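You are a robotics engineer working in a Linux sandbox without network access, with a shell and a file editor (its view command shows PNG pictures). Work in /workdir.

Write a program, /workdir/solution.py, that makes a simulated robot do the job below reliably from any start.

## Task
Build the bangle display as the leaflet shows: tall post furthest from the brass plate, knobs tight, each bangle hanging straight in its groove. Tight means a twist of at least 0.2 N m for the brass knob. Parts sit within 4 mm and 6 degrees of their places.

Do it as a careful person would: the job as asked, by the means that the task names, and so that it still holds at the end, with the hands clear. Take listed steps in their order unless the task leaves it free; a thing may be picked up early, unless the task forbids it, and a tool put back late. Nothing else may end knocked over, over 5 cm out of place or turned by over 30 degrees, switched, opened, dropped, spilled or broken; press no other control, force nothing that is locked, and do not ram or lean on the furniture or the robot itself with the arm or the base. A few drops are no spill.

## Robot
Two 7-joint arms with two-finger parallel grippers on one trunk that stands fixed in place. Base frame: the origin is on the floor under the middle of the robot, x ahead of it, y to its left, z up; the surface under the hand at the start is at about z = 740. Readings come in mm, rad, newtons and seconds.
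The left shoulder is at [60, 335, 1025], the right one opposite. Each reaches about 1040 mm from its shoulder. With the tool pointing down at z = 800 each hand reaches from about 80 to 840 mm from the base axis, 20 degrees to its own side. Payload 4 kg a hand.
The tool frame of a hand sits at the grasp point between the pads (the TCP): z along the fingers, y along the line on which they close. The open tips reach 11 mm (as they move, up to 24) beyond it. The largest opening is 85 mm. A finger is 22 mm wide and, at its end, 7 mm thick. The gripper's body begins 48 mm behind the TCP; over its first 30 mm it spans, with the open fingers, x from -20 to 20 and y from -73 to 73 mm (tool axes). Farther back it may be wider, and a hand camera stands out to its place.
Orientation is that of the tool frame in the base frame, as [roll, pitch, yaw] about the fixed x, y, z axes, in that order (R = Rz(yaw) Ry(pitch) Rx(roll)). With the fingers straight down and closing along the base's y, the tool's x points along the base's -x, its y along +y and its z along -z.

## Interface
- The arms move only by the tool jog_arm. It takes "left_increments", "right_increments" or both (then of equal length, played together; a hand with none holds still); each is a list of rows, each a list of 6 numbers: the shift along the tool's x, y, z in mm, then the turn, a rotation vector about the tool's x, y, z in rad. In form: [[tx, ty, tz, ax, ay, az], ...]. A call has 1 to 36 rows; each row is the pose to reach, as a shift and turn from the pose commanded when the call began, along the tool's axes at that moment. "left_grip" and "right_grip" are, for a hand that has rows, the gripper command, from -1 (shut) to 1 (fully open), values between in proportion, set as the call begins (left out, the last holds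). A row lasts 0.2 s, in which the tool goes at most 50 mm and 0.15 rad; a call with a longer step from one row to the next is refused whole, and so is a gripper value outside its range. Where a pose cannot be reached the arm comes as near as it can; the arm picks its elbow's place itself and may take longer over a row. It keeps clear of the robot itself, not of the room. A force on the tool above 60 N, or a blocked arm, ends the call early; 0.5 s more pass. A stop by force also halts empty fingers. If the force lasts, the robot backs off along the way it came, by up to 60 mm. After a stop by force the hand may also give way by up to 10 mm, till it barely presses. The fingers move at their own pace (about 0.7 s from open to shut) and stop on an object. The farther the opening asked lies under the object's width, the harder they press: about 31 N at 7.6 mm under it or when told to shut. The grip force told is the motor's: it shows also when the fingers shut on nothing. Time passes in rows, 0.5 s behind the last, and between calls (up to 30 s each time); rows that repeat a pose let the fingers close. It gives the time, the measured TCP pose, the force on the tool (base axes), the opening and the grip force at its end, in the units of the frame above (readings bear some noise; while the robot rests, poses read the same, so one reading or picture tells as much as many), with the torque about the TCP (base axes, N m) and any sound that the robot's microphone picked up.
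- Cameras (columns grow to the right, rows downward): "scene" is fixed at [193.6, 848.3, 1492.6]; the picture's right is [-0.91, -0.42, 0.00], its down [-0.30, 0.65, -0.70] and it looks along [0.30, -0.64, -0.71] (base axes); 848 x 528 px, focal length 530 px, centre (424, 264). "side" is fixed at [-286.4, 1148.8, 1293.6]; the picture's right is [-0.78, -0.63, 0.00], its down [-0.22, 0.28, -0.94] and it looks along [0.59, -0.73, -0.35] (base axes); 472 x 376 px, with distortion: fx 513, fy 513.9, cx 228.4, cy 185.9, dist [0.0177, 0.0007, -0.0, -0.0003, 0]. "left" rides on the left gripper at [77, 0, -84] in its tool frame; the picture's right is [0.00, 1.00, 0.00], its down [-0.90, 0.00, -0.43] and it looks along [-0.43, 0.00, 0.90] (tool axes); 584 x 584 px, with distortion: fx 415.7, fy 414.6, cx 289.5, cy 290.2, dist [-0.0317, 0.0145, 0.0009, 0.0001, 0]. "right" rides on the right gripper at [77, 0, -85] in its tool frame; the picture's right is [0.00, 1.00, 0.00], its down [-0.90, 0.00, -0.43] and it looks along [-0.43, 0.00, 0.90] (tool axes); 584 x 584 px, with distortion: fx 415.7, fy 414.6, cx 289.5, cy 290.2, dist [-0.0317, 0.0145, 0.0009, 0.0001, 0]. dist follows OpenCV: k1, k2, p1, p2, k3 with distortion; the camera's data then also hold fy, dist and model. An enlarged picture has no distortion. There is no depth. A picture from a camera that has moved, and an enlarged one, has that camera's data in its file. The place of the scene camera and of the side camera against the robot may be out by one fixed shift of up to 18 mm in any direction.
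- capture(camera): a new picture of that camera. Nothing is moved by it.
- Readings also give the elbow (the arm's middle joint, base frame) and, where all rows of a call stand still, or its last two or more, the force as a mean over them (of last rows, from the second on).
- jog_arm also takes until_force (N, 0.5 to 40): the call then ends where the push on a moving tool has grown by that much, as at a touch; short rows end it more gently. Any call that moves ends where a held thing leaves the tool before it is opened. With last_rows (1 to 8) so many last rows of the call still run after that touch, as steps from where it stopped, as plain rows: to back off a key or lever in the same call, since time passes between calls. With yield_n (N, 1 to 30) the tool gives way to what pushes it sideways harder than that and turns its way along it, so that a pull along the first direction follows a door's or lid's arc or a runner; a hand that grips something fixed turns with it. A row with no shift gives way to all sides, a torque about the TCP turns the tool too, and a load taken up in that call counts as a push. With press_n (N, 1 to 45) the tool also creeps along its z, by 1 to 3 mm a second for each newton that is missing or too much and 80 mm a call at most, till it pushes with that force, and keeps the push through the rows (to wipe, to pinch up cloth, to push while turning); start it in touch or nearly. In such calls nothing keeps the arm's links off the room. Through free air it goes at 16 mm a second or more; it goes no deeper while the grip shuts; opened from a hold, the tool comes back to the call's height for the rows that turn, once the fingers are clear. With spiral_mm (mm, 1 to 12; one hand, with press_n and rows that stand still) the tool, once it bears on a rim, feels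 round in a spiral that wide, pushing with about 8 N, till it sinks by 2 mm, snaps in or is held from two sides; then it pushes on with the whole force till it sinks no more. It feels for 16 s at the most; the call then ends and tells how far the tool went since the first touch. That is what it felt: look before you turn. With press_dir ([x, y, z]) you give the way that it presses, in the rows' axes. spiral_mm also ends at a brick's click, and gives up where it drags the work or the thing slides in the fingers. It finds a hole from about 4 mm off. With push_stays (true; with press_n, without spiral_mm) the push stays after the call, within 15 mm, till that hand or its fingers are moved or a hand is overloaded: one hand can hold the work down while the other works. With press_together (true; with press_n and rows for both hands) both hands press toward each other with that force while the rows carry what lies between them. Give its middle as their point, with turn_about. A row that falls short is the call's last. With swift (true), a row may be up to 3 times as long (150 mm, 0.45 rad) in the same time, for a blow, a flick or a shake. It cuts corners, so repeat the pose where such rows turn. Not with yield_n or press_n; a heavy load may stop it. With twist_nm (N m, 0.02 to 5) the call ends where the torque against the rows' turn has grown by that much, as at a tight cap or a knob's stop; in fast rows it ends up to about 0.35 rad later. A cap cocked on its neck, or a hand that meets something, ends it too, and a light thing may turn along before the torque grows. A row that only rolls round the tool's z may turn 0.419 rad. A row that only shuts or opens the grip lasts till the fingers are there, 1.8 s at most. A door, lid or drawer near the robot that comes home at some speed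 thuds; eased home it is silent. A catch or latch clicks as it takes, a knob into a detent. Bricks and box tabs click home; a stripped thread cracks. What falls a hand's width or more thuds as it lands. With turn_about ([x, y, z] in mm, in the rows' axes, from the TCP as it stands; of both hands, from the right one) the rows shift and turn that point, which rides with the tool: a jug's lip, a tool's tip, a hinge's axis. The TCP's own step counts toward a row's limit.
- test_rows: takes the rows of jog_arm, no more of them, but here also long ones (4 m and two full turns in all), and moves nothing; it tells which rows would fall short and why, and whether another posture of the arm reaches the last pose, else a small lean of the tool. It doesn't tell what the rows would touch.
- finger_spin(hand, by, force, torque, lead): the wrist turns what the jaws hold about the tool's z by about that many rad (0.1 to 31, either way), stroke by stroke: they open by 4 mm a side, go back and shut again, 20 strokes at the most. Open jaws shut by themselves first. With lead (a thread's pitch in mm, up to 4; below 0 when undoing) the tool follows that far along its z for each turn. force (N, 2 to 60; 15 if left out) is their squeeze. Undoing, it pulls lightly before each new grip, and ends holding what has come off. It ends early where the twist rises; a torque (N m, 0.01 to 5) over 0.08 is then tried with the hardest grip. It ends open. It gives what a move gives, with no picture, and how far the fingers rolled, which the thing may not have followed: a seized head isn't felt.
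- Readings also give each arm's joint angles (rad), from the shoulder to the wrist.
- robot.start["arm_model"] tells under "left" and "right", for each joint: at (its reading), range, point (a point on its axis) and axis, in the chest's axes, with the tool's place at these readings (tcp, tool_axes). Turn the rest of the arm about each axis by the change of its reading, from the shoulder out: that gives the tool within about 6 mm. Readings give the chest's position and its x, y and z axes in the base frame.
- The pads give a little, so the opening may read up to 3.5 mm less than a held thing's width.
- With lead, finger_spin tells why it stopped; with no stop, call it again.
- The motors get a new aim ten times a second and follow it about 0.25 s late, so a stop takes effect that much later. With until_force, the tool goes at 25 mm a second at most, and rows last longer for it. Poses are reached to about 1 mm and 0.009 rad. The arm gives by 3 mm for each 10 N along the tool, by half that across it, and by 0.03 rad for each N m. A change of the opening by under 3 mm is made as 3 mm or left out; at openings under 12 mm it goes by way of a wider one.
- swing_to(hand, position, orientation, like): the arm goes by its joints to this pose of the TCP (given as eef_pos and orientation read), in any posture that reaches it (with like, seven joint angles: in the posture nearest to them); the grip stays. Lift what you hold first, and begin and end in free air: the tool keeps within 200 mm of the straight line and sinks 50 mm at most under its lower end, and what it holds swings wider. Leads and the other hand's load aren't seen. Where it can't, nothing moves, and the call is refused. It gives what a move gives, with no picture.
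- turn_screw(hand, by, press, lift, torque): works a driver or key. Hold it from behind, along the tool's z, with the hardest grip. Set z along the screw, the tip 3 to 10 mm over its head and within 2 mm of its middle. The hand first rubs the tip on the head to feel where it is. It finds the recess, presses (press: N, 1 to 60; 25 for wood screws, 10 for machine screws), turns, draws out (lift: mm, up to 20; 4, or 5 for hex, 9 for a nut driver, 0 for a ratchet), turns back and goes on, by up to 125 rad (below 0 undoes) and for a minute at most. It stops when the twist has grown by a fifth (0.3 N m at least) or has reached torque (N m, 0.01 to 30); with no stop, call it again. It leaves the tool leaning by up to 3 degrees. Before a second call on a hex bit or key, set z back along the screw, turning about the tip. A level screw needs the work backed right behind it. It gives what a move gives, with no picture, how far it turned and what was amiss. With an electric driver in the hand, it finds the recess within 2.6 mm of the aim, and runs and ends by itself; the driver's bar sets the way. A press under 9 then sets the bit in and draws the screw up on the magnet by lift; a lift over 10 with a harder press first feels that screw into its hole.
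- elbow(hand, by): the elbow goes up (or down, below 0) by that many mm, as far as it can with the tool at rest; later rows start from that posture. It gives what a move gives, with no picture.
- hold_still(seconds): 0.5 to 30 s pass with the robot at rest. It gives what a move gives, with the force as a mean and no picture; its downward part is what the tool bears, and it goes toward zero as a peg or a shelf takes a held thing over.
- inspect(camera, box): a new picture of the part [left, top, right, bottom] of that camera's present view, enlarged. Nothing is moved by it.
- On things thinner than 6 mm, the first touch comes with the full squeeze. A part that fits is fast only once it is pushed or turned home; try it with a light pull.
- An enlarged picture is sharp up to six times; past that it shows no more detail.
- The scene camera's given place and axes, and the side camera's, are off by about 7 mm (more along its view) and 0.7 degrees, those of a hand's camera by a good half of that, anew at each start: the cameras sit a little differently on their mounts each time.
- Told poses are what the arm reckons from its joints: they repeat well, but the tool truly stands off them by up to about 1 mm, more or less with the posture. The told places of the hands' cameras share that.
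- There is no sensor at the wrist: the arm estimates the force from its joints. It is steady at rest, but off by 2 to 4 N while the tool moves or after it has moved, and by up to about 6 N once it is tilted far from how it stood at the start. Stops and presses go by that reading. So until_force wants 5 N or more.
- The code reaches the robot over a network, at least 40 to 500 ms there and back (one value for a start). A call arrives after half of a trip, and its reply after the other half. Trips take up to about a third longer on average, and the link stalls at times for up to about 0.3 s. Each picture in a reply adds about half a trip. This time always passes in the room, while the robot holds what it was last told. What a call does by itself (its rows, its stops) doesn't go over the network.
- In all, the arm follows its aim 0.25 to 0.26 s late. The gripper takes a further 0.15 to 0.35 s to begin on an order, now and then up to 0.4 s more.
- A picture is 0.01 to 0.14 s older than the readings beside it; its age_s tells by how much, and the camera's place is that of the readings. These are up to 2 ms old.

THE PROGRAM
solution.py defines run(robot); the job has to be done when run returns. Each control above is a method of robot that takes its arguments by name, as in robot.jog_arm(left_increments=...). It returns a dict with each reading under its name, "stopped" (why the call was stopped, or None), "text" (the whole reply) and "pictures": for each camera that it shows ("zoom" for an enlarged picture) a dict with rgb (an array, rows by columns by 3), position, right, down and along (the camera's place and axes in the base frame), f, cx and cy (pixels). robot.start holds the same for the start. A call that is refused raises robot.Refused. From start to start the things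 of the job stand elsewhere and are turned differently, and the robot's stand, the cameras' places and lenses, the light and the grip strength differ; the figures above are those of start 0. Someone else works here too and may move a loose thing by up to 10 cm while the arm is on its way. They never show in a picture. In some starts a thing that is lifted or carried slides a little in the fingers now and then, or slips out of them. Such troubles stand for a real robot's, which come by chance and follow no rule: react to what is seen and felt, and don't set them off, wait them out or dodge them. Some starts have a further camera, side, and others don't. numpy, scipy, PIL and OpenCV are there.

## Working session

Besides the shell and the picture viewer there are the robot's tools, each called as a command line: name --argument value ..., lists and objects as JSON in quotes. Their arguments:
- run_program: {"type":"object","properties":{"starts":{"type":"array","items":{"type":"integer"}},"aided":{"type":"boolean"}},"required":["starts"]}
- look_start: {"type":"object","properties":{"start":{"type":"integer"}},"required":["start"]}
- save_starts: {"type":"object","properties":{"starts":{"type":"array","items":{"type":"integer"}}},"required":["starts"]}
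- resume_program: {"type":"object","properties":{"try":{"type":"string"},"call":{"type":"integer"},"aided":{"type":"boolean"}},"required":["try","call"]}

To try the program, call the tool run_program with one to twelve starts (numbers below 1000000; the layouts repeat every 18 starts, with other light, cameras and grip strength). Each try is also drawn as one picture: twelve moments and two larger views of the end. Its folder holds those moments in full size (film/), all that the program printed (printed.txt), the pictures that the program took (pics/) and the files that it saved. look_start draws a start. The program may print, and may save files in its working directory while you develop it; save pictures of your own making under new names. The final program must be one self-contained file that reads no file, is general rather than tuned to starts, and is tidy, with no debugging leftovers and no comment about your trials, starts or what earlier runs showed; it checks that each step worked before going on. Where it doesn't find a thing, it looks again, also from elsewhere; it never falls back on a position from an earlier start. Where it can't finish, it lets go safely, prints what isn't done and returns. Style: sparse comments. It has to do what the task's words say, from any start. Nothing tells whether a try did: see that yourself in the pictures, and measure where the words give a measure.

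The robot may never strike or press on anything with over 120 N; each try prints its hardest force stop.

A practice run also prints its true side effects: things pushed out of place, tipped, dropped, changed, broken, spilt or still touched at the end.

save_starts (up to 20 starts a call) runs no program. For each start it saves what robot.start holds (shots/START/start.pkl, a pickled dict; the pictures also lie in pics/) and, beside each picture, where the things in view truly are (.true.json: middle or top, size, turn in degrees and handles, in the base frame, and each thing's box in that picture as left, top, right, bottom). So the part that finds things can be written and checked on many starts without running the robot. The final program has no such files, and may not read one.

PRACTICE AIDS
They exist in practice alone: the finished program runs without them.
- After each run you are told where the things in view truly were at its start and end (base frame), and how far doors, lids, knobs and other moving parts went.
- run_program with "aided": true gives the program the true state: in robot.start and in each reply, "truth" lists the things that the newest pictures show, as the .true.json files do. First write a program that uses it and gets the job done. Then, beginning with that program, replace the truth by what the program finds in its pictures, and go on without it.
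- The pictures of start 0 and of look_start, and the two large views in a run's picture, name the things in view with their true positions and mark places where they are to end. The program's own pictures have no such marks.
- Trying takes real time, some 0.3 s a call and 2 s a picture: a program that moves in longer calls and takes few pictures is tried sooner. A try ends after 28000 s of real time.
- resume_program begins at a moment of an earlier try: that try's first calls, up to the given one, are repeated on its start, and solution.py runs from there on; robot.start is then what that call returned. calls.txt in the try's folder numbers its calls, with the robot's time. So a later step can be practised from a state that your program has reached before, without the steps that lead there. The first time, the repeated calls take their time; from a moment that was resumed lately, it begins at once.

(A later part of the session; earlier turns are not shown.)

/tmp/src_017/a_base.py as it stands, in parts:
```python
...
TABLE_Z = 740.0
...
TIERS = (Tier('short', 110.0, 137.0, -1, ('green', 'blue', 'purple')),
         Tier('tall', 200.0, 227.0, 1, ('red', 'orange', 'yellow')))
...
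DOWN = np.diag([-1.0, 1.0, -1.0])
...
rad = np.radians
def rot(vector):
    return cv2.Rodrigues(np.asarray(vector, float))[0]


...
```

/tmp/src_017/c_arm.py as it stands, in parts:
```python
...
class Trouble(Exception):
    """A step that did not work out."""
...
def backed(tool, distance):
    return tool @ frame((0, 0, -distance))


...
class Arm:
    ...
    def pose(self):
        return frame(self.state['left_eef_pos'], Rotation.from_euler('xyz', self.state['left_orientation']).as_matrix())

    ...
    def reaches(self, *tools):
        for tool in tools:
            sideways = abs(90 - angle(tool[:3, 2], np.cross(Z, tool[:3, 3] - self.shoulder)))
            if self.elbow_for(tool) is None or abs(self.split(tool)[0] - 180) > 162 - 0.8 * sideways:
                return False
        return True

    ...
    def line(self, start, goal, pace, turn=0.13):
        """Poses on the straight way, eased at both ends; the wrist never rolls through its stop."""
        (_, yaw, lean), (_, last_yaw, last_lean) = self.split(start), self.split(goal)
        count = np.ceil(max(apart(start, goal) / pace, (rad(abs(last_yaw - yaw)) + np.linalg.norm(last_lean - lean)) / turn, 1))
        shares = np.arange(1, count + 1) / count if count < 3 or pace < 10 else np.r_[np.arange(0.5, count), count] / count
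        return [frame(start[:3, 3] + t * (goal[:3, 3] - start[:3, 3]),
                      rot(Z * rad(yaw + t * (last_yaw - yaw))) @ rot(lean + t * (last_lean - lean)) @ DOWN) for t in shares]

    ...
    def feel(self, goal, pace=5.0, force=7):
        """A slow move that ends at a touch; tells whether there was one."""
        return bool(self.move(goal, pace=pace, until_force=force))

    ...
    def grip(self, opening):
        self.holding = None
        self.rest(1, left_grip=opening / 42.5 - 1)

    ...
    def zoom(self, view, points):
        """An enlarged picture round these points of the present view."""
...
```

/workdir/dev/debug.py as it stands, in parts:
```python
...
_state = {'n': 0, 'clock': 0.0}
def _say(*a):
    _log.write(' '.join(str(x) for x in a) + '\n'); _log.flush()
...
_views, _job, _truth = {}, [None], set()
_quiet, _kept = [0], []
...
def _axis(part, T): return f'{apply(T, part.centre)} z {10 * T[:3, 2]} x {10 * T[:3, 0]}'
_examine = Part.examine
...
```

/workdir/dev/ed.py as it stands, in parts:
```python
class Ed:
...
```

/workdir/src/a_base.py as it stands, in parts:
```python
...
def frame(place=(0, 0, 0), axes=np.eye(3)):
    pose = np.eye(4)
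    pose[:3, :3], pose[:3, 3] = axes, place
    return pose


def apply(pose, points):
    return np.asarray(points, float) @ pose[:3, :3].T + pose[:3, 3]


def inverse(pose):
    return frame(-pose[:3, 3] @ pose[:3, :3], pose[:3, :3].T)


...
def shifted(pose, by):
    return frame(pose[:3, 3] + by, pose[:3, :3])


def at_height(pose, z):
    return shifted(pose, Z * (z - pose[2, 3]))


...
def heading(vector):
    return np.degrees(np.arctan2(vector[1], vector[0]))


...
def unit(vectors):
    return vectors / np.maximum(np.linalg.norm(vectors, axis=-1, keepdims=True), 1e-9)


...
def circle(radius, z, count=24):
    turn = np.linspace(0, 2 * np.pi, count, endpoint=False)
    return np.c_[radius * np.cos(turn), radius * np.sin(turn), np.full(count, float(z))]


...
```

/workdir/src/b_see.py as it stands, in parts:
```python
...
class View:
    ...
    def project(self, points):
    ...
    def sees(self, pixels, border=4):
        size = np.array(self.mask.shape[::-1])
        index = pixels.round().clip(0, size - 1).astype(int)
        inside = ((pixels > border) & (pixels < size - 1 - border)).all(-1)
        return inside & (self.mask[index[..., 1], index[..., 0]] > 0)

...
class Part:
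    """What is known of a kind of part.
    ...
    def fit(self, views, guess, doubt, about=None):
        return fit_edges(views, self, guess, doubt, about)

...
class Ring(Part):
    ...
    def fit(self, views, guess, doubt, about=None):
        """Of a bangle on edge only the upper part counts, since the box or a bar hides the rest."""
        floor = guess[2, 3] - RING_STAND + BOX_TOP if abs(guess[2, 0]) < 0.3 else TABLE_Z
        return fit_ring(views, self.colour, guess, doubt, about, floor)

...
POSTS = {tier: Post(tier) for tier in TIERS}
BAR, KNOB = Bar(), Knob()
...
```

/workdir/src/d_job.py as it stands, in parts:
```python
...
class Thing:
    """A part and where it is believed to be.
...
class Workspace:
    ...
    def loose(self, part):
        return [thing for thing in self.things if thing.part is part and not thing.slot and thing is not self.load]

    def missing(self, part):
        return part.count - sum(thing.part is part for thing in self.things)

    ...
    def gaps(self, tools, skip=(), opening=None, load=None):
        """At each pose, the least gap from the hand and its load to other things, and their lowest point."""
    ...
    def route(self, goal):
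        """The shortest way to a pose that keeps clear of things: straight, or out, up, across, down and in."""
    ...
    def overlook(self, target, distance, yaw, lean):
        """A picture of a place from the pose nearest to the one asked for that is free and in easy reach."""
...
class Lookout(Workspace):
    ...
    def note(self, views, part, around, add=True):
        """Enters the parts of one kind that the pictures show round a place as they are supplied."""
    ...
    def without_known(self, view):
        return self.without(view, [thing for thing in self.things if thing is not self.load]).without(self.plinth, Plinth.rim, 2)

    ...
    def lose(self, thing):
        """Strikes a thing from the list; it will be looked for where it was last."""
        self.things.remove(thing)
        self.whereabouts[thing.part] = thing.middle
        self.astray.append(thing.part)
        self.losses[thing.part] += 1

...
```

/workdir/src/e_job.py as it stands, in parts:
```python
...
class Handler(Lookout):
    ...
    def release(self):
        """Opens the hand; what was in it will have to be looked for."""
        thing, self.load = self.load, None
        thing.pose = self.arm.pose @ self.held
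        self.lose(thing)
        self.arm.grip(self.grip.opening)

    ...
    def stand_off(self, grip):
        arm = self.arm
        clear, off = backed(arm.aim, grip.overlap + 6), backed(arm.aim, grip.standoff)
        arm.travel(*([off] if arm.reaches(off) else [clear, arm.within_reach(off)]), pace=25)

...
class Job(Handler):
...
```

```bash
cd /workdir; cat dev/debug.py dev/build.py dev/e_drop4.py dev/mock.py dev/mock2.py dev/sum.py dev/lg.py; ls; ls tries 2>/dev/null | tail -20
```

```text
# ================= development logging
import time as _time, traceback as _tb, pickle as _pk
_log = open('log.txt', 'w')
np.set_printoptions(precision=1, suppress=True, linewidth=200)
_state = {'n': 0, 'clock': 0.0}
def _say(*a):
    _log.write(' '.join(str(x) for x in a) + '\n'); _log.flush()
def _desc(T): return f'({T[0,3]:.1f} {T[1,3]:.1f} {T[2,3]:.1f}) yaw {heading(T[:3,0]):.1f} tilt {angle(T[:3,2],Z):.1f}'
_call = Arm.call
def _logged(self, control, **a):
    try:
        return _call(self, control, **a)
    finally:
        s = self.state; _state['n'] += 1
        b = {k: (len(v) if k.endswith('increments') else (round(v, 2) if isinstance(v, float) else v)) for k, v in a.items() if k not in ('hand', 'camera')}
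        ex = {k: v for k, v in s.items() if k.startswith(('fingers', 'strokes', 'the left tool'))} if control == 'finger_spin' or 'spiral_mm' in a else ''
        r, y, l = self.split(self.pose)
        _say(f"#{_state['n']} {s['clock']:.1f} {control}", ' '.join(f'{k.replace("left_","")[:6]}={v}' for k, v in b.items()),
             *(() if control in ('capture', 'inspect') else ('->', np.array(s['left_eef_pos']), f'yaw {y % 360:.0f} lean {np.degrees(np.linalg.norm(l)):.0f}', 'off', self.pose[:3, 3] - self.aim[:3, 3], 'F', np.array(s['left_contact_force']), 'o', s['left_opening'], 'elb', int(s['left_elbow'][2]), 'q', ','.join(f'{q:.1f}' for q in s['left_joint angles']),
             (s.get('stopped') or '')[:90], ex, [l for l in s.get('text', '').split('\n') if 'sound' in l or 'heard' in l or 'microphone' in l] or '')))
        if control in ('capture', 'inspect'):
            _views[_state['n']] = dict(tool=self.pose, opening=self.opening, mount=self.mount, held=_job[0].held if _job[0].load else None, plinth=_job[0].plinth,
                                       things=[(t.part.kind, getattr(t.part, 'length', 0), t.pose, bool(t.slot), t is _job[0].load) for t in _job[0].things])
            _pk.dump(_views, open('views.pkl', 'wb'))
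            T = s.get('truth')
            if T:
                T = T if isinstance(T, list) else T['things']
                for t in T:
                    k = (t['name'], tuple(t['centre']), t.get('yaw'), t.get('tilt'))
                    if k not in _truth: _truth.add(k); _say('      TRUTH', *k)
Arm.call = _logged
_views, _job, _truth = {}, [None], set()
_quiet, _kept = [0], []
def _flush(top=3):
    if _kept:
        _say(_kept[0][1])
        for q, line in sorted(_kept[1:], reverse=True)[:top]: _say(' ', line)
    _kept.clear()
def _wrap(name, show):
    f = globals()[name]
    def g(*a, **k):
        t = _time.process_time(); r = f(*a, **k); line = ' '.join(('   ', name, show(r, *a), f'{_time.process_time()-t:.1f}s'))
        if _quiet[0] and name.startswith('fit'): _kept.append((r.quality, line))
        elif not _quiet[0]: _say(line)
        return r
    globals()[name] = g
def _fit(r, v, part, guess, *a):
    d = inverse(guess) @ r.pose
    return f'{part if isinstance(part, str) else type(part).__name__} q {r.quality:.2f} {_desc(r.pose)} d {d[:3, 3]} {np.degrees(rotvec(d[:3, :3]))}'
_wrap('fit_edges', _fit); _wrap('fit_ring', _fit)
_wrap('search', lambda r, v, m, *a: m[0][0] + ' ' + ' '.join(f'{x.quality:.2f}@{x.pose[0,3]:.0f},{x.pose[1,3]:.0f}' for x in r))
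_wrap('calibrate', lambda r, *a: f'{r[0]} q {r[1].quality:.2f} {_desc(r[1].pose)}')
_wrap('plate_shows', lambda r, *a: f'{r:.2f}')
_attempt = Job.attempt
def _att(self, step, failures):
    _say('=====', step.name)
    return _attempt(self, step, failures)
Job.attempt = _att
_measure = Job.measure_load
def _meas(self, *a):
    _quiet[0] += 1
    try: r = _measure(self, *a)
    finally: _quiet[0] -= 1; _flush()
    g = [g for g in self.load.part.grips if g[1:] == self.grip[1:]][0]
    _say('    HELD', (self.held - g.held)[:3, 3], np.degrees(rotvec(self.held[:3, :3] @ g.held[:3, :3].T))); return r
Job.measure_load = _meas
_note = Job.note
def _noted(self, views, part, around, **k):
    _quiet[0] += 1; t = _time.process_time()
    try: _note(self, views, part, around, **k)
    finally: _quiet[0] -= 1; best = sorted((q for q, _ in _kept), reverse=True)[:6]; _kept.clear()
    if best: _say('    NOTE', part.kind, np.array(around[:2]), ' '.join(f'{q:.2f}' for q in best), '|', ' | '.join(_desc(t.pose) + '*' * t.stray for t in self.loose(part)), f'{_time.process_time()-t:.1f}s')
Job.note = _noted
def _axis(part, T): return f'{apply(T, part.centre)} z {10 * T[:3, 2]} x {10 * T[:3, 0]}'
_examine = Part.examine
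def _examined(self, views, guess):
    _quiet[0] += 1
    try: r = _examine(self, views, guess)
    finally: _quiet[0] -= 1; best = sorted((q for q, _ in _kept), reverse=True)[:5]; _kept.clear()
    if len(views) == 3 or r.quality > self.seen: _say('    STUDY' if len(views) == 3 else '    cand', self.kind, f'q {r.quality:.2f}', _axis(self, r.pose), ' '.join(f'{q:.2f}' for q in best))
    if len(views) == 3: _views[_state['n']]['study'] = (self.kind, guess, r.pose, r.quality); _pk.dump(_views, open('views.pkl', 'wb'))
    return r
Part.examine = _examined
_aim = Job.aim_at
def _aimed(self, thing, *a):
    grip, tool = _aim(self, thing, *a)
    if thing.stray: _say('    AIM', thing.part.kind, _axis(thing.part, thing.pose), 'grip', [g is grip for g in thing.part.grips].index(True), 'tool', tool[:3, 3], tool[:3, 2] * 10)
    return grip, tool
Job.aim_at = _aimed
_print = print
def print(*a):
    _say('!!!!!', *a); _print(f"#{_state['n']}", *[str(x)[:150] for x in a])
def run(robot):
    _job[0] = Job(robot)
    try:
        _job[0].build()
    except Exception:
        _say(_tb.format_exc()); _print(_tb.format_exc()[-500:])
import glob, sys
parts = [open(f).read().rstrip('\n') for f in sorted(glob.glob('/workdir/src/*.py'))]
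text = '\n\n\n'.join(parts) + '\n'
if 'final' not in sys.argv:
    text += open('/workdir/dev/debug.py').read()
    for extra in sys.argv[1:]: text += open(extra).read()
compile(text, 'solution.py', 'exec')
open('/workdir/solution.py', 'w').write(text)
print(len(text.splitlines()), 'lines')


# induced drops on the real carrying ways
_go, _plan = Job.go, {}
def _gone(self, goal, opening=None):
    arm = self.arm
    if not self.load or self.grip.regrips or _plan.get('down'): return _go(self, goal, opening)
    part = self.load.part
    if 'rng' not in _plan:
        rng = _plan['rng'] = np.random.default_rng(int(self.plinth[0, 3] * 1000))
        _plan.update({POSTS[TIERS[rng.integers(2)]]: 2, BAR: 1, KNOB: 2, RINGS['green']: 1, RINGS['red']: 1})
    rng = _plan['rng']
    if _plan.get(part, 0) <= 0: return _go(self, goal, opening)
    _plan[part] -= 1
    stops = [arm.aim] + self.route(goal)
    path = [(k, tool) for k, (a, b) in enumerate(zip(stops, stops[1:])) for tool in arm.line(a, b, 10)]
    at = int(len(path) * rng.uniform(0, 0.85) ** 1.5)
    k, tool = path[at]
    arm.travel(*stops[1:k + 1], tool)
    if part is KNOB and rng.uniform() < 0.7:
        for up in range(0, 200, 20):
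            tilted = shifted(tool, Z * up) @ frame(axes=rot(Y * rad(rng.choice((-1, 1)) * rng.uniform(55, 75))))
            way = arm.line(shifted(tool, Z * up), tilted, 10)
            if arm.reaches(tilted) and self.gaps(way)[0].min() > 10 and self.gaps(way)[1].min() > 795:
                arm.travel(shifted(tool, Z * up), tilted); break
        arm.holding = None; arm.grip(50)
    else:
        arm.holding = None
        on = [t for j, t in path[at:at + 9] if j == k][-1]
        arm.move(on, left_grip=min(self.grip.opening + 8, 85) / 42.5 - 1)
    _say('DROPPED', part.kind, tool[:3, 3])
    raise Trouble('induced drop')
Job.go = _gone
_down = Job.put_down
def _downed(self):
    _plan['down'] = True
    try: _down(self)
    finally: _plan['down'] = False
Job.put_down = _downed
_steps = Job.steps
Job.steps = lambda self: [s for s in list(_steps(self))[:13] if s.slot[-1] != 'straight']
Job.spin = lambda self, knob: None
Job.tighten = lambda self, tier: self.stand_off(KNOB.grips[0])
TRIES = 8
import glob, sys, pickle, json, time, numpy as np
for _f in sorted(glob.glob('/workdir/src/*.py')): exec(compile(open(_f).read(), _f, 'exec'))
np.set_printoptions(precision=1, suppress=True, linewidth=190)
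def truth(s):
    T={}
    for f in glob.glob(f'/workdir/shots/{s}/pics/*.true.json'):
        for t in json.load(open(f))['things']: T[(t['name'],tuple(t['centre']))]=t
    return lambda n:[t for t in T.values() if n in t['name']]
class R:
    class Refused(Exception): pass
    def __init__(s,n):
        s.start=pickle.load(open(f'../shots/{n}/start.pkl','rb')); s.T=frame(s.start['left_eef_pos'],Rotation.from_euler('xyz',s.start['left_orientation']).as_matrix()); s.o=85; s.t=0; s.path=[]
    def rep(s,**k): return dict(dict(left_eef_pos=s.T[:3,3].tolist(),left_orientation=Rotation.from_matrix(s.T[:3,:3]).as_euler('xyz').tolist(),left_opening=s.o,left_elbow=[0,0,2000],**{'left_joint angles':[0]*7},stopped=None,clock=s.t,left_contact_force=[0,0,0]),**k)
    def jog_arm(s,left_increments,left_grip=None,**k):
        last=np.zeros(6); assert len(left_increments)<=36
        for r in np.array(left_increments):
            roll=abs(r[:2]).max()<1e-6 and abs(r[3:5]).max()<1e-6
            assert np.linalg.norm(r[:3]-last[:3])<50.01 and np.linalg.norm(rotvec(rot(last[3:]).T@rot(r[3:])))<(.419 if roll else .1501),(r,last)
            s.t+=max(.2,np.linalg.norm(r[:3]-last[:3])/25*('until_force' in k)); last=r; s.path.append(s.T@frame(r[:3],rot(r[3:])))
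        s.T=s.path[-1]; s.t+=.9
        if left_grip is not None:
            s.o=42.5*(left_grip+1)
            if s.o<1: s.o=min(((apart(t.pose,s.T@g.held)+min(turned(t.pose@l,s.T@g.held) for l in t.part.likes),g.width) for t in J.things for g in t.part.grips))[1]
        if 'until_force' in k and J.load and J.load.part.kind=='knob' and last[2]>14: s.k=getattr(s,'k',0)+1; s.T=shifted(s.T,(10 if s.k%2 else 6)*Z); return s.rep(stopped='force')
        return s.rep()
    def swing_to(s,**k): return s.rep()
    def finger_spin(s,**k): s.t+=40; s.o=38; return s.rep(stopped='torque')
class V:
    def __init__(s,t): s.tool=t; s.pose=t@frame(CAMERA_AT,rot(-Y*rad(CAMERA_PITCH))); s.eye=s.pose[:3,3]
    def without(s,*a): return s
    def remount(s,m): pass
def _look(self):
    if '-v' in sys.argv: print('    look',self.pose[:3,3],np.array(self.split(self.pose)[1]%360).round(),np.degrees(self.split(self.pose)[2]),'ease',round(self.ease(self.pose)),J.load and J.load.part.kind)
    return V(self.pose)
Arm.look=_look; Arm.zoom=lambda s,v,p:v
def fit_edges(v,p,g,*a,**k): return Fit(g,1.)
fit_ring=fit_edges
def calibrate(v,p): return np.zeros(6),Fit(p,1.)
def plate_shows(v,p): return float(p[0,1]>0)
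def search(views,marks,poses,around,reach,cell=3,count=4):
    z=poses[0][2,3]
    if marks is Plinth.marks: n='plinth'
    elif marks is Bar.marks: n='bar'
    elif marks is Knob.marks: n='knob'
    elif marks[0][0]=='wood': n='tall' if marks[0][1][:,2].max()>200 else 'short'
    else: n=marks[0][0]
    L=G(n)
    if n=='knob' and len(L)<2: L=[dict(centre=np.array(G('tall')[0]['centre'])*a+np.array(G('short')[0]['centre'])*(1-a),yaw=0) for a in (.35,.65)]
    if len(L)<2 and n not in('plinth','tall','short'):
        A=np.array([t['centre'][:2] for t in G('bangle')]); 
        if not hasattr(G,'spare'):
            c=A.mean(0); u=np.linalg.svd(A-c)[2]; 
            y=rad(G('bangle')[0]['yaw']); e=np.array([np.cos(y),np.sin(y)]); 
            if abs(e[1])<.7: e=np.array([-e[1],e[0]])
            f=np.array([-e[1],e[0]]); a=(A-c)@e; b=(A-c)@f
            C=np.array([c+e*(a.min()+32*i)+f*bb for i in range(6) for bb in (b.min(),b.max())])
            G.spare=[p for p in C if np.linalg.norm(A-p,axis=1).min()>15]; G.got={}
        if n not in G.got: G.got[n]=[dict(centre=G.spare.pop(),yaw=G('bangle')[0]['yaw']) for _ in range(2-len(L)) if G.spare]
        L=L+G.got[n]
    return [Fit(flat((*t['centre'][:2],z),t['yaw']),3.) for t in L]
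_r=Job.route
def _route(self,goal,*a):
    try: return _r(self,goal,*a)
    except Trouble:
        print('   from',self.arm.aim[:3,3],np.array(self.arm.split(self.arm.aim)[:2]),'to',goal[:3,3],np.array(self.arm.split(goal)[:2]),self.arm.reaches(goal),self.gaps([self.arm.aim,goal]).ravel()); raise
Job.route=_route; TRIES=1
if __name__!='__main__': sys.argv.append('999')
for n in [] if '999' in sys.argv else [int(a) for a in sys.argv[1:] if a.isdigit()] or range(18):
    G=truth(n); r=R(n); J=Job(r); t=time.time(); print(n,end=' '); J.build()
    P=np.array([p[:3,3] for p in r.path]); print(f'   robot {r.t:.0f}s cpu {time.time()-t:.0f}s',P.min(0),P.max(0))
# kinematic check of the rescue grips
import sys; sys.argv.append('999')
exec(open('mock.py').read())
import copy, io, contextlib
TRIES=3
Part.examine=Knob.examine=lambda s,v,g: Fit(g,1.)
W={}
def settle(part,pose):
    if part is BAR: return at_height(upright(pose),pose[2,3]-8) if abs(pose[2,2])>.68 else pose
    if part is KNOB and pose[2,2]>.7: return frame(apply(pose,part.centre)-11*Z)
    if part is KNOB and pose[2,2]>-.8: return flat(apply(pose,part.centre),heading(pose[:3,2]))@LYING@frame(-9*Z)
    if isinstance(part,Ring) and abs(pose[2,0])<.5: return flat(pose[:3,3]-35*Z,0)@LYING
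    return pose
_rel=Job.release
def rel(s): t=s.load; _rel(s); W['pose']=settle(t.part,shifted(t.pose,15*Z)); W['log'].append('down')
Job.release=rel
_rum=Job.rummage
def rum(s,part,place):
    if 'pose' not in W or part is not W['part']: return _rum(s,part,place)
    s.rise(); [s.overlook(np.r_[place[:2],770],400,y,5) for y in (200,90)]
    s.things.append(Thing(part,W['pose'],stray=True))
Job.rummage=rum
_take=Job.take
def take(s,t,g,tool): W['log'].append([x is g for x in t.part.grips].index(True)) if t.stray else 0; return _take(s,t,g,tool)
Job.take=take
_stand=Job.stand_off
kinds=[a for a in sys.argv[1:] if a in('short','tall','bar','side','inv','ring')]
rng=np.random.default_rng(1)
for kind in kinds:
  out=[]
  for n in range(0,18,3):
    G=truth(n); r=R(n); J=Job(r); W.clear(); W['log']=[]; J.arm.park_other(); S=list(J.steps())
    k={'short':1,'tall':2,'bar':3+n%4//2,'side':5+n%4//2,'inv':5+n%4//2,'ring':9+n%12}[kind]
    for st in S[:k]: assert J.attempt(st,0)
    part={'short':POSTS[TIERS[0]],'tall':POSTS[TIERS[1]],'bar':BAR,'side':KNOB,'inv':KNOB}.get(kind) or RINGS[S[k].name.split()[1]]
    J.find(part); base=copy.deepcopy((J.things,J.arm.state,J.arm.aim,J.done,r.T,r.o),{id(p):p for p in [BAR,KNOB,*POSTS.values(),*RINGS.values()]})
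    for rep in range(3):
        J.things,J.arm.state,J.arm.aim,J.done,r.T,r.o=copy.deepcopy(base,{id(p):p for p in [BAR,KNOB,*POSTS.values(),*RINGS.values()]}); J.load=J.arm.holding=None; J.astray=[]; J.balked=[]; J.losses.clear(); J.losses[part]=1
        t=J.loose(part)[0]; J.things.remove(t)
        for _ in range(500):
            place=t.middle+rng.uniform(-1,1,3)*(60 if kind=='bar' else 140); yaw=rng.uniform(0,360); place[2]=740
            pose=flat(place,yaw)@{'bar':frame(Z*26)@turns(X,[90])[0],'side':frame(Z*13)@LYING@frame(-Z*9),'inv':frame(Z*21.5)@LYING@LYING}.get(kind,part.lays[0][0])
            if kind=='bar': pose=flat(place+6*Z,heading(t.pose[:3,0])+rng.uniform(-20,20))@frame(Z*20)@turns(X,[90])[0]
            A=carried(pose,part.balls); B=np.vstack([carried(x.pose,x.part.balls) for x in J.things]+[carried(J.plinth,Plinth.balls)])
            if (cdist(A[:,:3],B[:,:3])-A[:,3:]-B[:,3]).min()>8 and (abs(apply(inverse(J.plinth),place)[:2])>(130,80)).any() and place[0]>260: break
        W.update(pose=pose,part=part,log=[]); J.whereabouts[part]=place; J.astray=[part]; t0=time.time(); r.t=0
        f=io.StringIO()
        with contextlib.redirect_stdout(f): 
            for i in range(5):
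                if S[k].slot not in J.done: J.attempt([x for x in J.steps() if x.slot not in J.done][0],0)
            ok=S[k].slot in J.done
        out.append(f'{"ok" if ok else "FAIL"}{W["log"]}'.replace("'down'",'d').replace(' ',''))
        if not ok: print('  ',kind,n,place[:2],round(yaw),f.getvalue().replace('\n',' / ')[-130:],flush=True)
        if time.time()-t0>15: print('   slow',kind,time.time()-t0)
  print(kind,' '.join(out),flush=True)
import sys,re,glob,numpy as np
for f in sorted(glob.glob(f'/workdir/runs/{sys.argv[1]}_start*/log.txt')):
    L=open(f).read().split('\n'); print('##',f.split('/')[-2]); step=''; n=0; out=[]
    for l in L:
        if l.startswith('#'): n=int(l[1:].split()[0])
        if l.startswith('====='): step=l[6:].replace('the ','').replace(' bangle at','')
        if 'HELD' in l:
            v=[float(x) for x in re.findall(r'-?\d+\.\d*',l)]
            if abs(np.array(v[:3])).max()>2.5 or abs(np.array(v[3:])).max()>2: out.append(f'#{n} {step} HELD {v[:3]} {v[3:]}')
        if 'search wood' in l and 'finding' not in step and l.count('@')==1: out.append(f'#{n} {step} RELOCATE')
        if 'swing_to' in l and n>3: out.append(f'#{n} swing')
        if 'heard' in l or 'spiral' in l or '!!!!' in l or 'DROPPED' in l: out.append(f'#{n} {step} '+re.sub(r'.*(heard.*|spiral\S*)',r'\1',l)[:90])
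    print('\n'.join('  '+o for o in out))
import sys,re
# lg.py run from to : compact log
run,a,b=sys.argv[1],int(sys.argv[2]),int(sys.argv[3]); n=0
for l in open(f'/workdir/runs/{run}/log.txt'):
    if l.startswith('#'): n=int(l[1:].split()[0])
    if a<=n<=b and ('TRUTH' not in l or '-t' in sys.argv) and ('jog_arm' not in l or '-j' not in sys.argv) and not l.rstrip().endswith('capture'):
        l=l.replace('jog_arm increm=','j').replace('fit_edges ','').replace(': the force on the tool changed by as much as was asked; the c','').replace('(left hand)','').replace('stopped in row','STOP')
        l=re.sub(r' +',' ',l).replace('[ ','[').replace(' ]',']'); l=re.sub(r' \d\.\ds$','',l.rstrip())
        if '-e' not in sys.argv: l=re.sub(r' elb \d+ q7? \S+','',l)
        print(l[:210])
dev
pics
runs
shots
solution.py
src
start0
```

```bash
cd /workdir; cat dev/ed.py; cat dev/t26.py; sed -n 1,86p dev/t24.py; cat dev/pcases.py
```

```text
class Ed:
    def __init__(s,p): s.p='/workdir/'+p; s.s=open(s.p).read()
    def __call__(s,a,b):
        assert s.s.count(a)>=1,a
        s.s=s.s.replace(a,b); open(s.p,'w').write(s.s); return s
from t25 import study_cases,PARTS,known
from h import *
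import sys
def kn(v): return known(v).without(v.d['plinth'],Plinth.rim,2)
if __name__=='__main__':
  ims=[]; C=[c for c in study_cases(('knob',))]
  pick={'72':range(6),'76':(0,3,5),'77':(0,1,2,3,4,6,9,-2,-1),'79':(1,),'81':(1,2,3,4)}
  for r,idx in pick.items():
    L=[c for c in C if c[0].endswith(r)]
    for i in idx:
        run,g,ns,(kind,guess,pose,q),T=L[i]; V=[kn(g(n)) for n in ns]; t=time.time()
        F=sorted((KNOB.fit_stray(V,KNOB.stood(guess)@frame(KNOB.centre)@turn@frame(-KNOB.centre)) for turn in KNOB.variants),key=lambda f:-f.quality)
        f=F[0]; o=[x for x in F if angle(x.pose[:3,2],f.pose[:3,2])>40][0]
        print(len(ims),r,ns[-1],f'{f.quality:.2f} tilt {angle(f.pose[:3,2],Z):.0f} z {apply(f.pose,KNOB.centre)[2]:.1f} | {o.quality:.2f} tilt {angle(o.pose[:3,2],Z):.0f} off {angle(o.pose[:3,2],f.pose[:3,2]):.0f}  {time.time()-t:.0f}s',flush=True)
        c=apply(f.pose,KNOB.centre); v=max(V,key=lambda v:v.sees(v.project(c+circle(15,0))).sum()); im=draw(v,[(KNOB,f.pose)],1)
        a,b=v.project(apply(f.pose,[(0,0,0),(0,0,30)])); cv2.arrowedLine(im,tuple(a.astype(int).tolist()),tuple(b.astype(int).tolist()),(0,0,255),1)
        u=v.project(c[None])[0]; s=int(28*v.scale(c)); im=cv2.resize(cv2.getRectSubPix(im,(2*s,2*s),tuple(map(float,u))),(200,200)); cv2.putText(im,str(len(ims)),(4,18),0,.6,(255,0,255),2); ims.append(im)
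  sheet(ims,8,200)
from pcases import *
import sys
from itertools import combinations
def rays(view,pixels):
    matrix=np.array([[view.focal[0],0,view.middle[0]],[0,view.focal[1],view.middle[1]],[0,0,1]])
    flat_=cv2.undistortPoints(pixels.reshape(-1,1,2).astype(float),matrix,view.lens).reshape(pixels.shape)
    return unit(np.concatenate([flat_,np.ones_like(flat_[...,:1])],-1)@view.pose[:3,:3].T)
def straight_edges(view):
    wood=view.material('wood')
    ends=np.vstack([cv2.createLineSegmentDetector().detect(image.astype(np.uint8))[0] for image in (np.sqrt(255*view.layers[...,0]),255*wood)]).reshape(-1,2,2)
    middles=ends.mean(1); spots=middles.astype(int)
    keep=(np.linalg.norm(ends[:,1]-ends[:,0],axis=1)>25)&view.sees(middles)
    keep[keep]=cv2.blur(wood,(9,9))[spots[keep,1],spots[keep,0]]>0.2
    return rays(view,ends[keep])
def edges_in_space(views):
    """Middles and directions of the lines that two of the pictures could both be showing."""
    found=[]
    for (a,first),(b,second) in combinations([(v.eye,straight_edges(v)) for v in views],2):
        first,second=np.repeat(first,len(second),0),np.tile(second,(len(first),1,1))
        planes=[unit(np.cross(r[:,0],r[:,1]))[:,None] for r in (first,second)]
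        ends=[eye+r*((plane@(other-eye))/(r*plane).sum(2))[...,None] for eye,other,r,plane in ((a,b,first,planes[1]),(b,a,second,planes[0]))]
        along=unit(ends[0][:,1]-ends[0][:,0])
        spans=np.sort([((e-ends[0][:,:1])*along[:,None]).sum(2) for e in ends],axis=2)
        low,high=spans[...,0].max(0),spans[...,1].min(0)
        heights=np.hstack(ends)[...,2]
        keep=(high-low>20)&(heights.min(1)>TABLE_Z-5)&(heights.max(1)<TABLE_Z+250)&(np.ptp(spans,axis=2).max(0)<230)
        found.append(np.stack([ends[0][:,0]+along*(low+high)[:,None]/2,along],1)[keep])
    return np.vstack(found)
def contrast(view,pixels,normals):
    view.contrast(np.zeros((1,1,2)),np.zeros((1,2)))
    p=pixels.astype(np.float32); out=[]
    tensor=np.vstack([cv2.remap(view.materials['slopes'],c[...,0],c[...,1],cv2.INTER_LINEAR) for c in np.array_split(p,1+len(p)//30000)])
    u,v=normals[...,0],normals[...,1]
    across=tensor[...,0]*u*u+tensor[...,1]*u*v+tensor[...,2]*v*v
    return np.maximum(2*across-tensor[...,0]-tensor[...,2],0)/(across+K)
K=15
def scores(views,post,poses):
    L=post.length
    levels=np.r_[np.linspace(22,L-6,10),L+8,L+18,L+28, L+8,L+18,L+28,-8,-18, L+50,L+60]
    widths=np.r_[[20]*10,[14]*3,[20]*5,14,14]
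    weights=np.r_[[.1]*10,[.17]*3,[-.1]*3,[-.1]*2,[-.05]*2]
    woody=np.r_[[.06]*10,[.08]*3,[0]*3,[-.03]*2,[-.05]*2]
    axis=poses[:,:3,2]; line=poses[:,None,:3,3]+levels[:,None]*axis[:,None]
    E,W,NE,NW=0,0,0,0
    for view in views:
        side=unit(np.cross(axis,line[:,5]-view.eye))
        half=abs(side[:,None]@poses[:,:3,:2]).sum(2)/2*widths
        middle=view.project(line); seen=view.sees(middle,1)
        sides=np.array([view.project(line+k*half[...,None]*side[:,None]) for k in (-1,1)])
        t=unit(middle[:,9]-middle[:,0]); n=np.c_[-t[:,1],t[:,0]][:,None]
        e=np.array([contrast(view,s,n) for s in sides]); ok=view.sees(sides,1).all(0)
        E=E+np.sqrt(e.prod(0))*ok; NE=NE+ok
        p=middle.round().clip(0,583).astype(int)
        W=W+view.material('wood')[p[...,1],p[...,0]]*seen; NW=NW+seen
    return (E/(NE+.3))@weights+(W/(NW+.3))@woody
def sticks(views,post,around,count=4):
    lines=edges_in_space(views)
    lines=lines[np.linalg.norm((lines[:,0]-around)[:,:2],axis=1)<280]
    steps=np.array([turn@frame((10,10,-z)) for turn in turns(Z,range(0,360,15)) for z in np.arange(15,post.length,12)])
    best=[]
    for middle,along in lines:
        across=unit(np.cross(Z,along))
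        poses=np.vstack([frame(middle,np.c_[np.cross(across,k*along),across,k*along])@steps for k in (-1,1)])
        poses=poses[np.minimum(poses[:,2,3],poses[:,2,3]+(post.length+35)*poses[:,2,2])>TABLE_Z-4]
        if len(poses):
            s=scores(views,post,poses); best.append(Fit(poses[s.argmax()],s.max()))
    out=[]
    for f in sorted(best,key=lambda f:-f.quality):
        if len(out)<count and all(np.linalg.norm(apply(f.pose,post.centre)-apply(g.pose,post.centre))>22 for g in out): out.append(f)
    return out,len(lines)
PARTS={p.kind:p for p in [*POSTS.values(),BAR,KNOB,*RINGS.values()]}
def known(v):
    for k,_,pose,slot,load in v.d['things']: v=v.without(pose,PARTS[k].hulls,3 if slot else 6)
    return v
if __name__=='__main__':
  last=None
  for run,ns,k,T in post_cases():
    key=(run,k,tuple(T[0]))
    if key==last or T[0][2]<700: continue
    last=key
    g=replay(run); post=PARTS[k+' post']; V=[known(g(n)) for n in ns]; P=V[0].d['plinth']
    rim=square(2,0)*(130,80,0); W=[v.without(P,[np.array([rim[i-1],rim[i]]) for i in range(4)],2) for v in V]
    t=time.time(); F,n=sticks(W,post,T[0]); t=time.time()-t
    mid=lambda p: apply(p,Z*(post.length+46)/2)
    X_=[post.examine(V,f.pose) for f in F]
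    print(run[-7:],k,T[2].rjust(2),n,f'{t:.0f}s',' | '.join(f'{f.quality:.2f} {x.quality:.2f} {np.linalg.norm(mid(x.pose)-T[0]):3.0f}' for f,x in zip(F,X_)),flush=True)
from h import *
import re
def post_cases():
    out=[]
    for f in sorted(glob.glob('/workdir/runs/01[5-9]_*/log.txt')+glob.glob('/workdir/runs/02*/log.txt')):
        run=f.split('/')[-2]; T={}; caps=[]; n=0; seen=set(); L=open(f).read().split('\n')
        for i,l in enumerate(L):
            if l.startswith('#'):
                n=int(l[1:].split()[0])
                if 'capture' in l: caps.append(n)
                if 'inspect' in l or 'grip=-1' in l: caps=[]
            m=re.match(r' +TRUTH (short|tall) post \((.*?)\) (\S+) (\S+)',l)
            if m: T[m[1]]=(np.array(eval(m[2]),float),m[3],m[4])
            if (l.startswith('    search wood') and l.count('@')==5 or l.startswith('    sticks')) and n>20 and len(caps)>1 and n not in seen:
                seen.add(n); D=pickle.load(open(f[:-7]+'views.pkl','rb'))[caps[-1]]
                for k in ('short','tall'):
                    if not any(t[0]==k+' post' for t in D['things']) and k in T: out.append((run,caps[-3 if int(run[:3])>17 else -2:],k,T[k]))
    return out
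if __name__=='__main__':
    last=None
    for c in post_cases():
        key=(c[0],c[2],tuple(c[3][0]))
        if key!=last: print(c[0],c[1],c[2],*c[3])
        last=key
```

```bash
cd /workdir/dev; cat > /tmp/e1.py <<'EOF'
from ed import Ed
c=Ed('src/c_arm.py')
c('''        """Poses on the straight way, eased at both ends; the wrist never rolls through its stop."""
''','''        """Poses on the straight way, eased at both ends; the wrist never rolls through its stop, nor gets out of reach."""
''')
c('''        return [frame(start[:3, 3] + t * (goal[:3, 3] - start[:3, 3]),
                      rot(Z * rad(yaw + t * (last_yaw - yaw))) @ rot(lean + t * (last_lean - lean)) @ DOWN) for t in shares]
''','''        path = [frame(start[:3, 3] + t * (goal[:3, 3] - start[:3, 3]),
                      rot(Z * rad(yaw + t * (last_yaw - yaw))) @ rot(lean + t * (last_lean - lean)) @ DOWN) for t in shares]
        outs = np.array([backed(tool, self.links[2])[:3, 3] for tool in [start] + path]) - self.shoulder
        spans = np.linalg.norm(outs, axis=1)
        excess = np.maximum(spans - max(spans[0], spans[-1], self.links[:2].sum() - 11), 0)
        path = [shifted(tool, -by) for tool, by in zip(path, (unit(outs) * excess[:, None])[1:])]
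        return path if max(map(apart, [start] + path, path)) < 49 else self.line(start, goal, 0.8 * pace, 0.8 * turn)
''')
d=Ed('src/d_job.py')
d('''    def route(self, goal):
''','''    def route(self, goal, start=None):
''')
d('''        arm = self.arm
        start, floor = arm.aim, self.floor()
''','''        arm, floor = self.arm, self.floor()
        start = arm.aim if start is None else start
''')
d('''        if best is None:
            raise Trouble('there is no clear way for the hand')
        return best
''','''        if best:
            return best
        out = backed(start, 70)
        if start is arm.aim and arm.reaches(out) and self.gaps(arm.line(start, out, 7))[0].min() > tightest - 3:
            return [out] + self.route(goal, out)
        raise Trouble('there is no clear way for the hand')
''')
d('''        for part in (BAR, KNOB):
            self.whereabouts[part] = rack
            self.note(views[-2:-1], part, rack)
''','''        for part in (BAR, KNOB):
            self.whereabouts[part] = rack
            for view in views[-2:]:
                if self.missing(part):
                    self.note([view], part, rack)
''')
d('''    def note(self, views, part, around, add=True):
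        """Enters the parts of one kind that the pictures show round a place as they are supplied."""
''','''    def note(self, views, part, around):
        """Enters the parts of one kind that the pictures show round a place as they are supplied, but none that may be upset."""
''')
d('''        found = [Thing(part, fit.pose) for fit in fits if fit.quality > part.sure]
''','''        found = [Thing(part, fit.pose) for fit in fits if fit.quality > part.sure]
        room = len(known) + self.missing(part) * (self.losses[part] < 2)
''')
d('''len(kept) < len(known) + add * self.missing(part) and''','''len(kept) < room and''')
d('''        """Fits a part to enlarged pictures from three sides."""
        middle, views = apply(guess, part.centre), []
''','''        """Fits a part to enlarged pictures from three sides, or more if it is hidden from some."""
        middle, views = apply(guess, part.centre), []
''')
d('''        for roll in (60, 180, 300):
            view = self.overlook(middle, 230 + size, heading(middle - self.arm.shoulder) + roll, 5)
            views.append(self.without_known(self.arm.zoom(view, middle + circle(60 + size, 0))))
''','''        for roll in (60, 180, 300, 240, 120):
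            if sum(view.sees(view.project(middle)) for view in views) < 3:
                view = self.overlook(middle, 230 + size, heading(middle - self.arm.shoulder) + roll, 5)
                views.append(self.without_known(self.arm.zoom(view, middle + circle(60 + size, 0))))
''')
d('''            if self.missing(part) < missing and self.losses[part] < 2:
                return
        views = [self.overlook(place + 30 * Z, 400, yaw, 5) for yaw in (200, 90)]
        posts = [POSTS[tier] for tier in TIERS[::-1]]
        for kind in posts + [BAR, KNOB]:
            if any(np.linalg.norm((thing.middle - place)[:2]) < 220 and not thing.stray for thing in self.loose(kind)):
                self.note(views, kind, place, add=False)
''','''            if self.missing(part) < missing:
                return
        posts = [POSTS[tier] for tier in TIERS[::-1]]
        views = [self.overlook(place + 30 * Z, 400, yaw, 5) for yaw in [300] * any(map(self.missing, posts)) + [200, 90]]
        for kind in posts + [BAR, KNOB]:
            if kind is part or any(np.linalg.norm((thing.middle - place)[:2]) < 220 and not thing.stray for thing in self.loose(kind)):
                self.note(views, kind, place)
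''')
d('''    def lose(self, thing):
        """Strikes a thing from the list; it will be looked for where it was last."""
''','''    def lose(self, thing, touched=True):
        """Strikes a thing from the list; it will be looked for where it was last. If it was touched, that counts twice."""
''')
d('''        self.losses[thing.part] += 1
''','''        self.losses[thing.part] += 1 + touched
''')
e=Ed('src/e_job.py')
e('''        self.lose(thing)
        raise Trouble(f'the {part.kind} is not where it was')
''','''        self.lose(thing, touched=False)
        raise Trouble(f'the {part.kind} is not where it was')
''')
e('''self.losses[POSTS[tier]] // 2''','''self.losses[POSTS[tier]] // 4''')
e('''        self.grip = grip._replace(held=shifted(grip.held, apply(inverse(arm.pose), tool[:3, 3]) * (1, 0, 1)))
''','''        self.grip = grip._replace(held=shifted(grip.held, apply(inverse(arm.pose), tool[:3, 3]) * (1, 0, 1)),
                                  regrips=max(grip.regrips, int(thing.part is KNOB and thing.pose[2, 2] < 0.99)))
''')
e('''            if self.load:
                self.release()
                self.stand_off(self.grip)
            self.rise''','''            if self.arm.holding:
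                self.arm.feel(at_height(self.arm.aim, TABLE_Z), force=6)
            if self.load:
                self.release()
                self.stand_off(self.grip)
            self.rise''')
e('TRIES = 6','TRIES = 8')
g=Ed('dev/debug.py')
g('''_examine = Part.examine
def _examined(self, views, guess):
    _quiet[0] += 1
    try: r = _examine(self, views, guess)
    finally: _quiet[0] -= 1; best = sorted((q for q, _ in _kept), reverse=True)[:5]; _kept.clear()
    if len(views) == 3 or r.quality > self.seen: _say('    STUDY' if len(views) == 3 else '    cand', self.kind, f'q {r.quality:.2f}', _axis(self, r.pose), ' '.join(f'{q:.2f}' for q in best))
    if len(views) == 3: _views[_state['n']]['study'] = (self.kind, guess, r.pose, r.quality); _pk.dump(_views, open('views.pkl', 'wb'))
    return r
Part.examine = _examined
''','''_study, _hunt = Job.study, Job.hunt
def _studied(self, part, guess):
    n = _state['n']; t = _time.process_time()
    _say('    cand', part.kind, _axis(part, guess), '|', ' '.join(f'{q:.2f}' for q, _ in _kept)); _kept.clear()
    r = _study(self, part, guess); _kept.clear()
    _say('    STUDY', part.kind, f'q {r.quality:.2f}', _axis(part, r.pose), f'{_time.process_time()-t:.1f}s')
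    _views[_state['n']]['study'] = (part.kind, guess, r.pose, r.quality); _views[_state['n']]['from'] = n; _pk.dump(_views, open('views.pkl', 'wb'))
    return r
def _hunted(self, views, part, around):
    _say('    sticks' if isinstance(part, Post) else '    hunt', part.kind, around[:2]); _quiet[0] += 1
    try: _hunt(self, views, part, around)
    finally:
        _quiet[0] -= 1
        if _kept: _say('    left', ' '.join(f'{q:.2f}' for q, _ in _kept))
        _kept.clear()
Job.study, Job.hunt = _studied, _hunted
''')
EOF
python3 /tmp/e1.py 2>&1 || PYTHONPATH=. python3 /tmp/e1.py; cat t25.py; (time python3 mock.py 0 5 11) 2>&1 | tail
```

```text
Traceback (most recent call last):
  File "/tmp/e1.py", line 1, in <module>
    from ed import Ed
ModuleNotFoundError: No module named 'ed'
from t24 import *
def study_cases(kinds):
    for f in sorted(glob.glob('/workdir/runs/01[7-9]_*/log.txt')):
        run=f.split('/')[-2]; g=replay(run); T={}; n=0; TT={}
        for l in open(f):
            if l.startswith('#'): n=int(l[1:].split()[0])
            m=re.match(r' +TRUTH (.*?) \((.*?)\) (\S+) (\S+)',l)
            if m: T[m[1]]=(np.array(eval(m[2]),float),m[3],m[4])
            TT[n]=dict(T)
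        for n in sorted(g.D):
            s=g.D[n].get('study')
            if s and s[0] in kinds: yield run,g,[m for m in sorted(g.D) if m<=n and 'zoom' in g.files[m]][-3:],s,TT[n].get(s[0])
if __name__=='__main__':
  done=set()
  for run,g,ns,(kind,guess,pose,q),T in study_cases(('short post','tall post')):
    post=PARTS[kind]; mid=lambda p: apply(p,Z*(post.length+46)/2); d=np.linalg.norm(mid(guess)-T[0])
    key=(run,tuple(T[0]),d<30,tuple((mid(guess)/60).round()) if d>30 else 0)
    if key in done or (d>30 and sum(k[0]==run and not k[2] for k in done)>=3): continue
    done.add(key)
    V=[known(g(n)) for n in ns]; P=V[0].d['plinth']
    rim=square(2,0)*(130,80,0); W=[v.without(P,[np.array([rim[i-1],rim[i]]) for i in range(4)],2) for v in V]
    t=time.time(); F,n=sticks(W,post,mid(guess),2); t=time.time()-t
    X_=[post.examine(V,f.pose) for f in F]
    print(run[-2:],ns[-1],kind[:5],T[2].rjust(2),f'old {q:.2f} {scores(W,post,pose[None])[0]:.2f} {np.linalg.norm(mid(pose)-T[0]):3.0f}  {n} {t:.0f}s  ',' | '.join(f'{f.quality:.2f} {x.quality:.2f} {scores(W,post,x.pose[None])[0]:.2f} {np.linalg.norm(mid(x.pose)-T[0]):3.0f}' for f,x in zip(F,X_)),flush=True)
0 The display is built.
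   robot 767s cpu 6s [ 282.8 -208.2  776.5] [ 545.2  554.  1159.8]
5 The display is built.
   robot 773s cpu 7s [ 313.9 -197.   776.5] [ 540.8  569.  1140. ]
11 The display is built.
   robot 776s cpu 7s [ 313.9 -195.5  776.5] [ 587.9  551.  1277. ]

real	0m20.031s
user	0m19.778s
sys	0m0.115s
```

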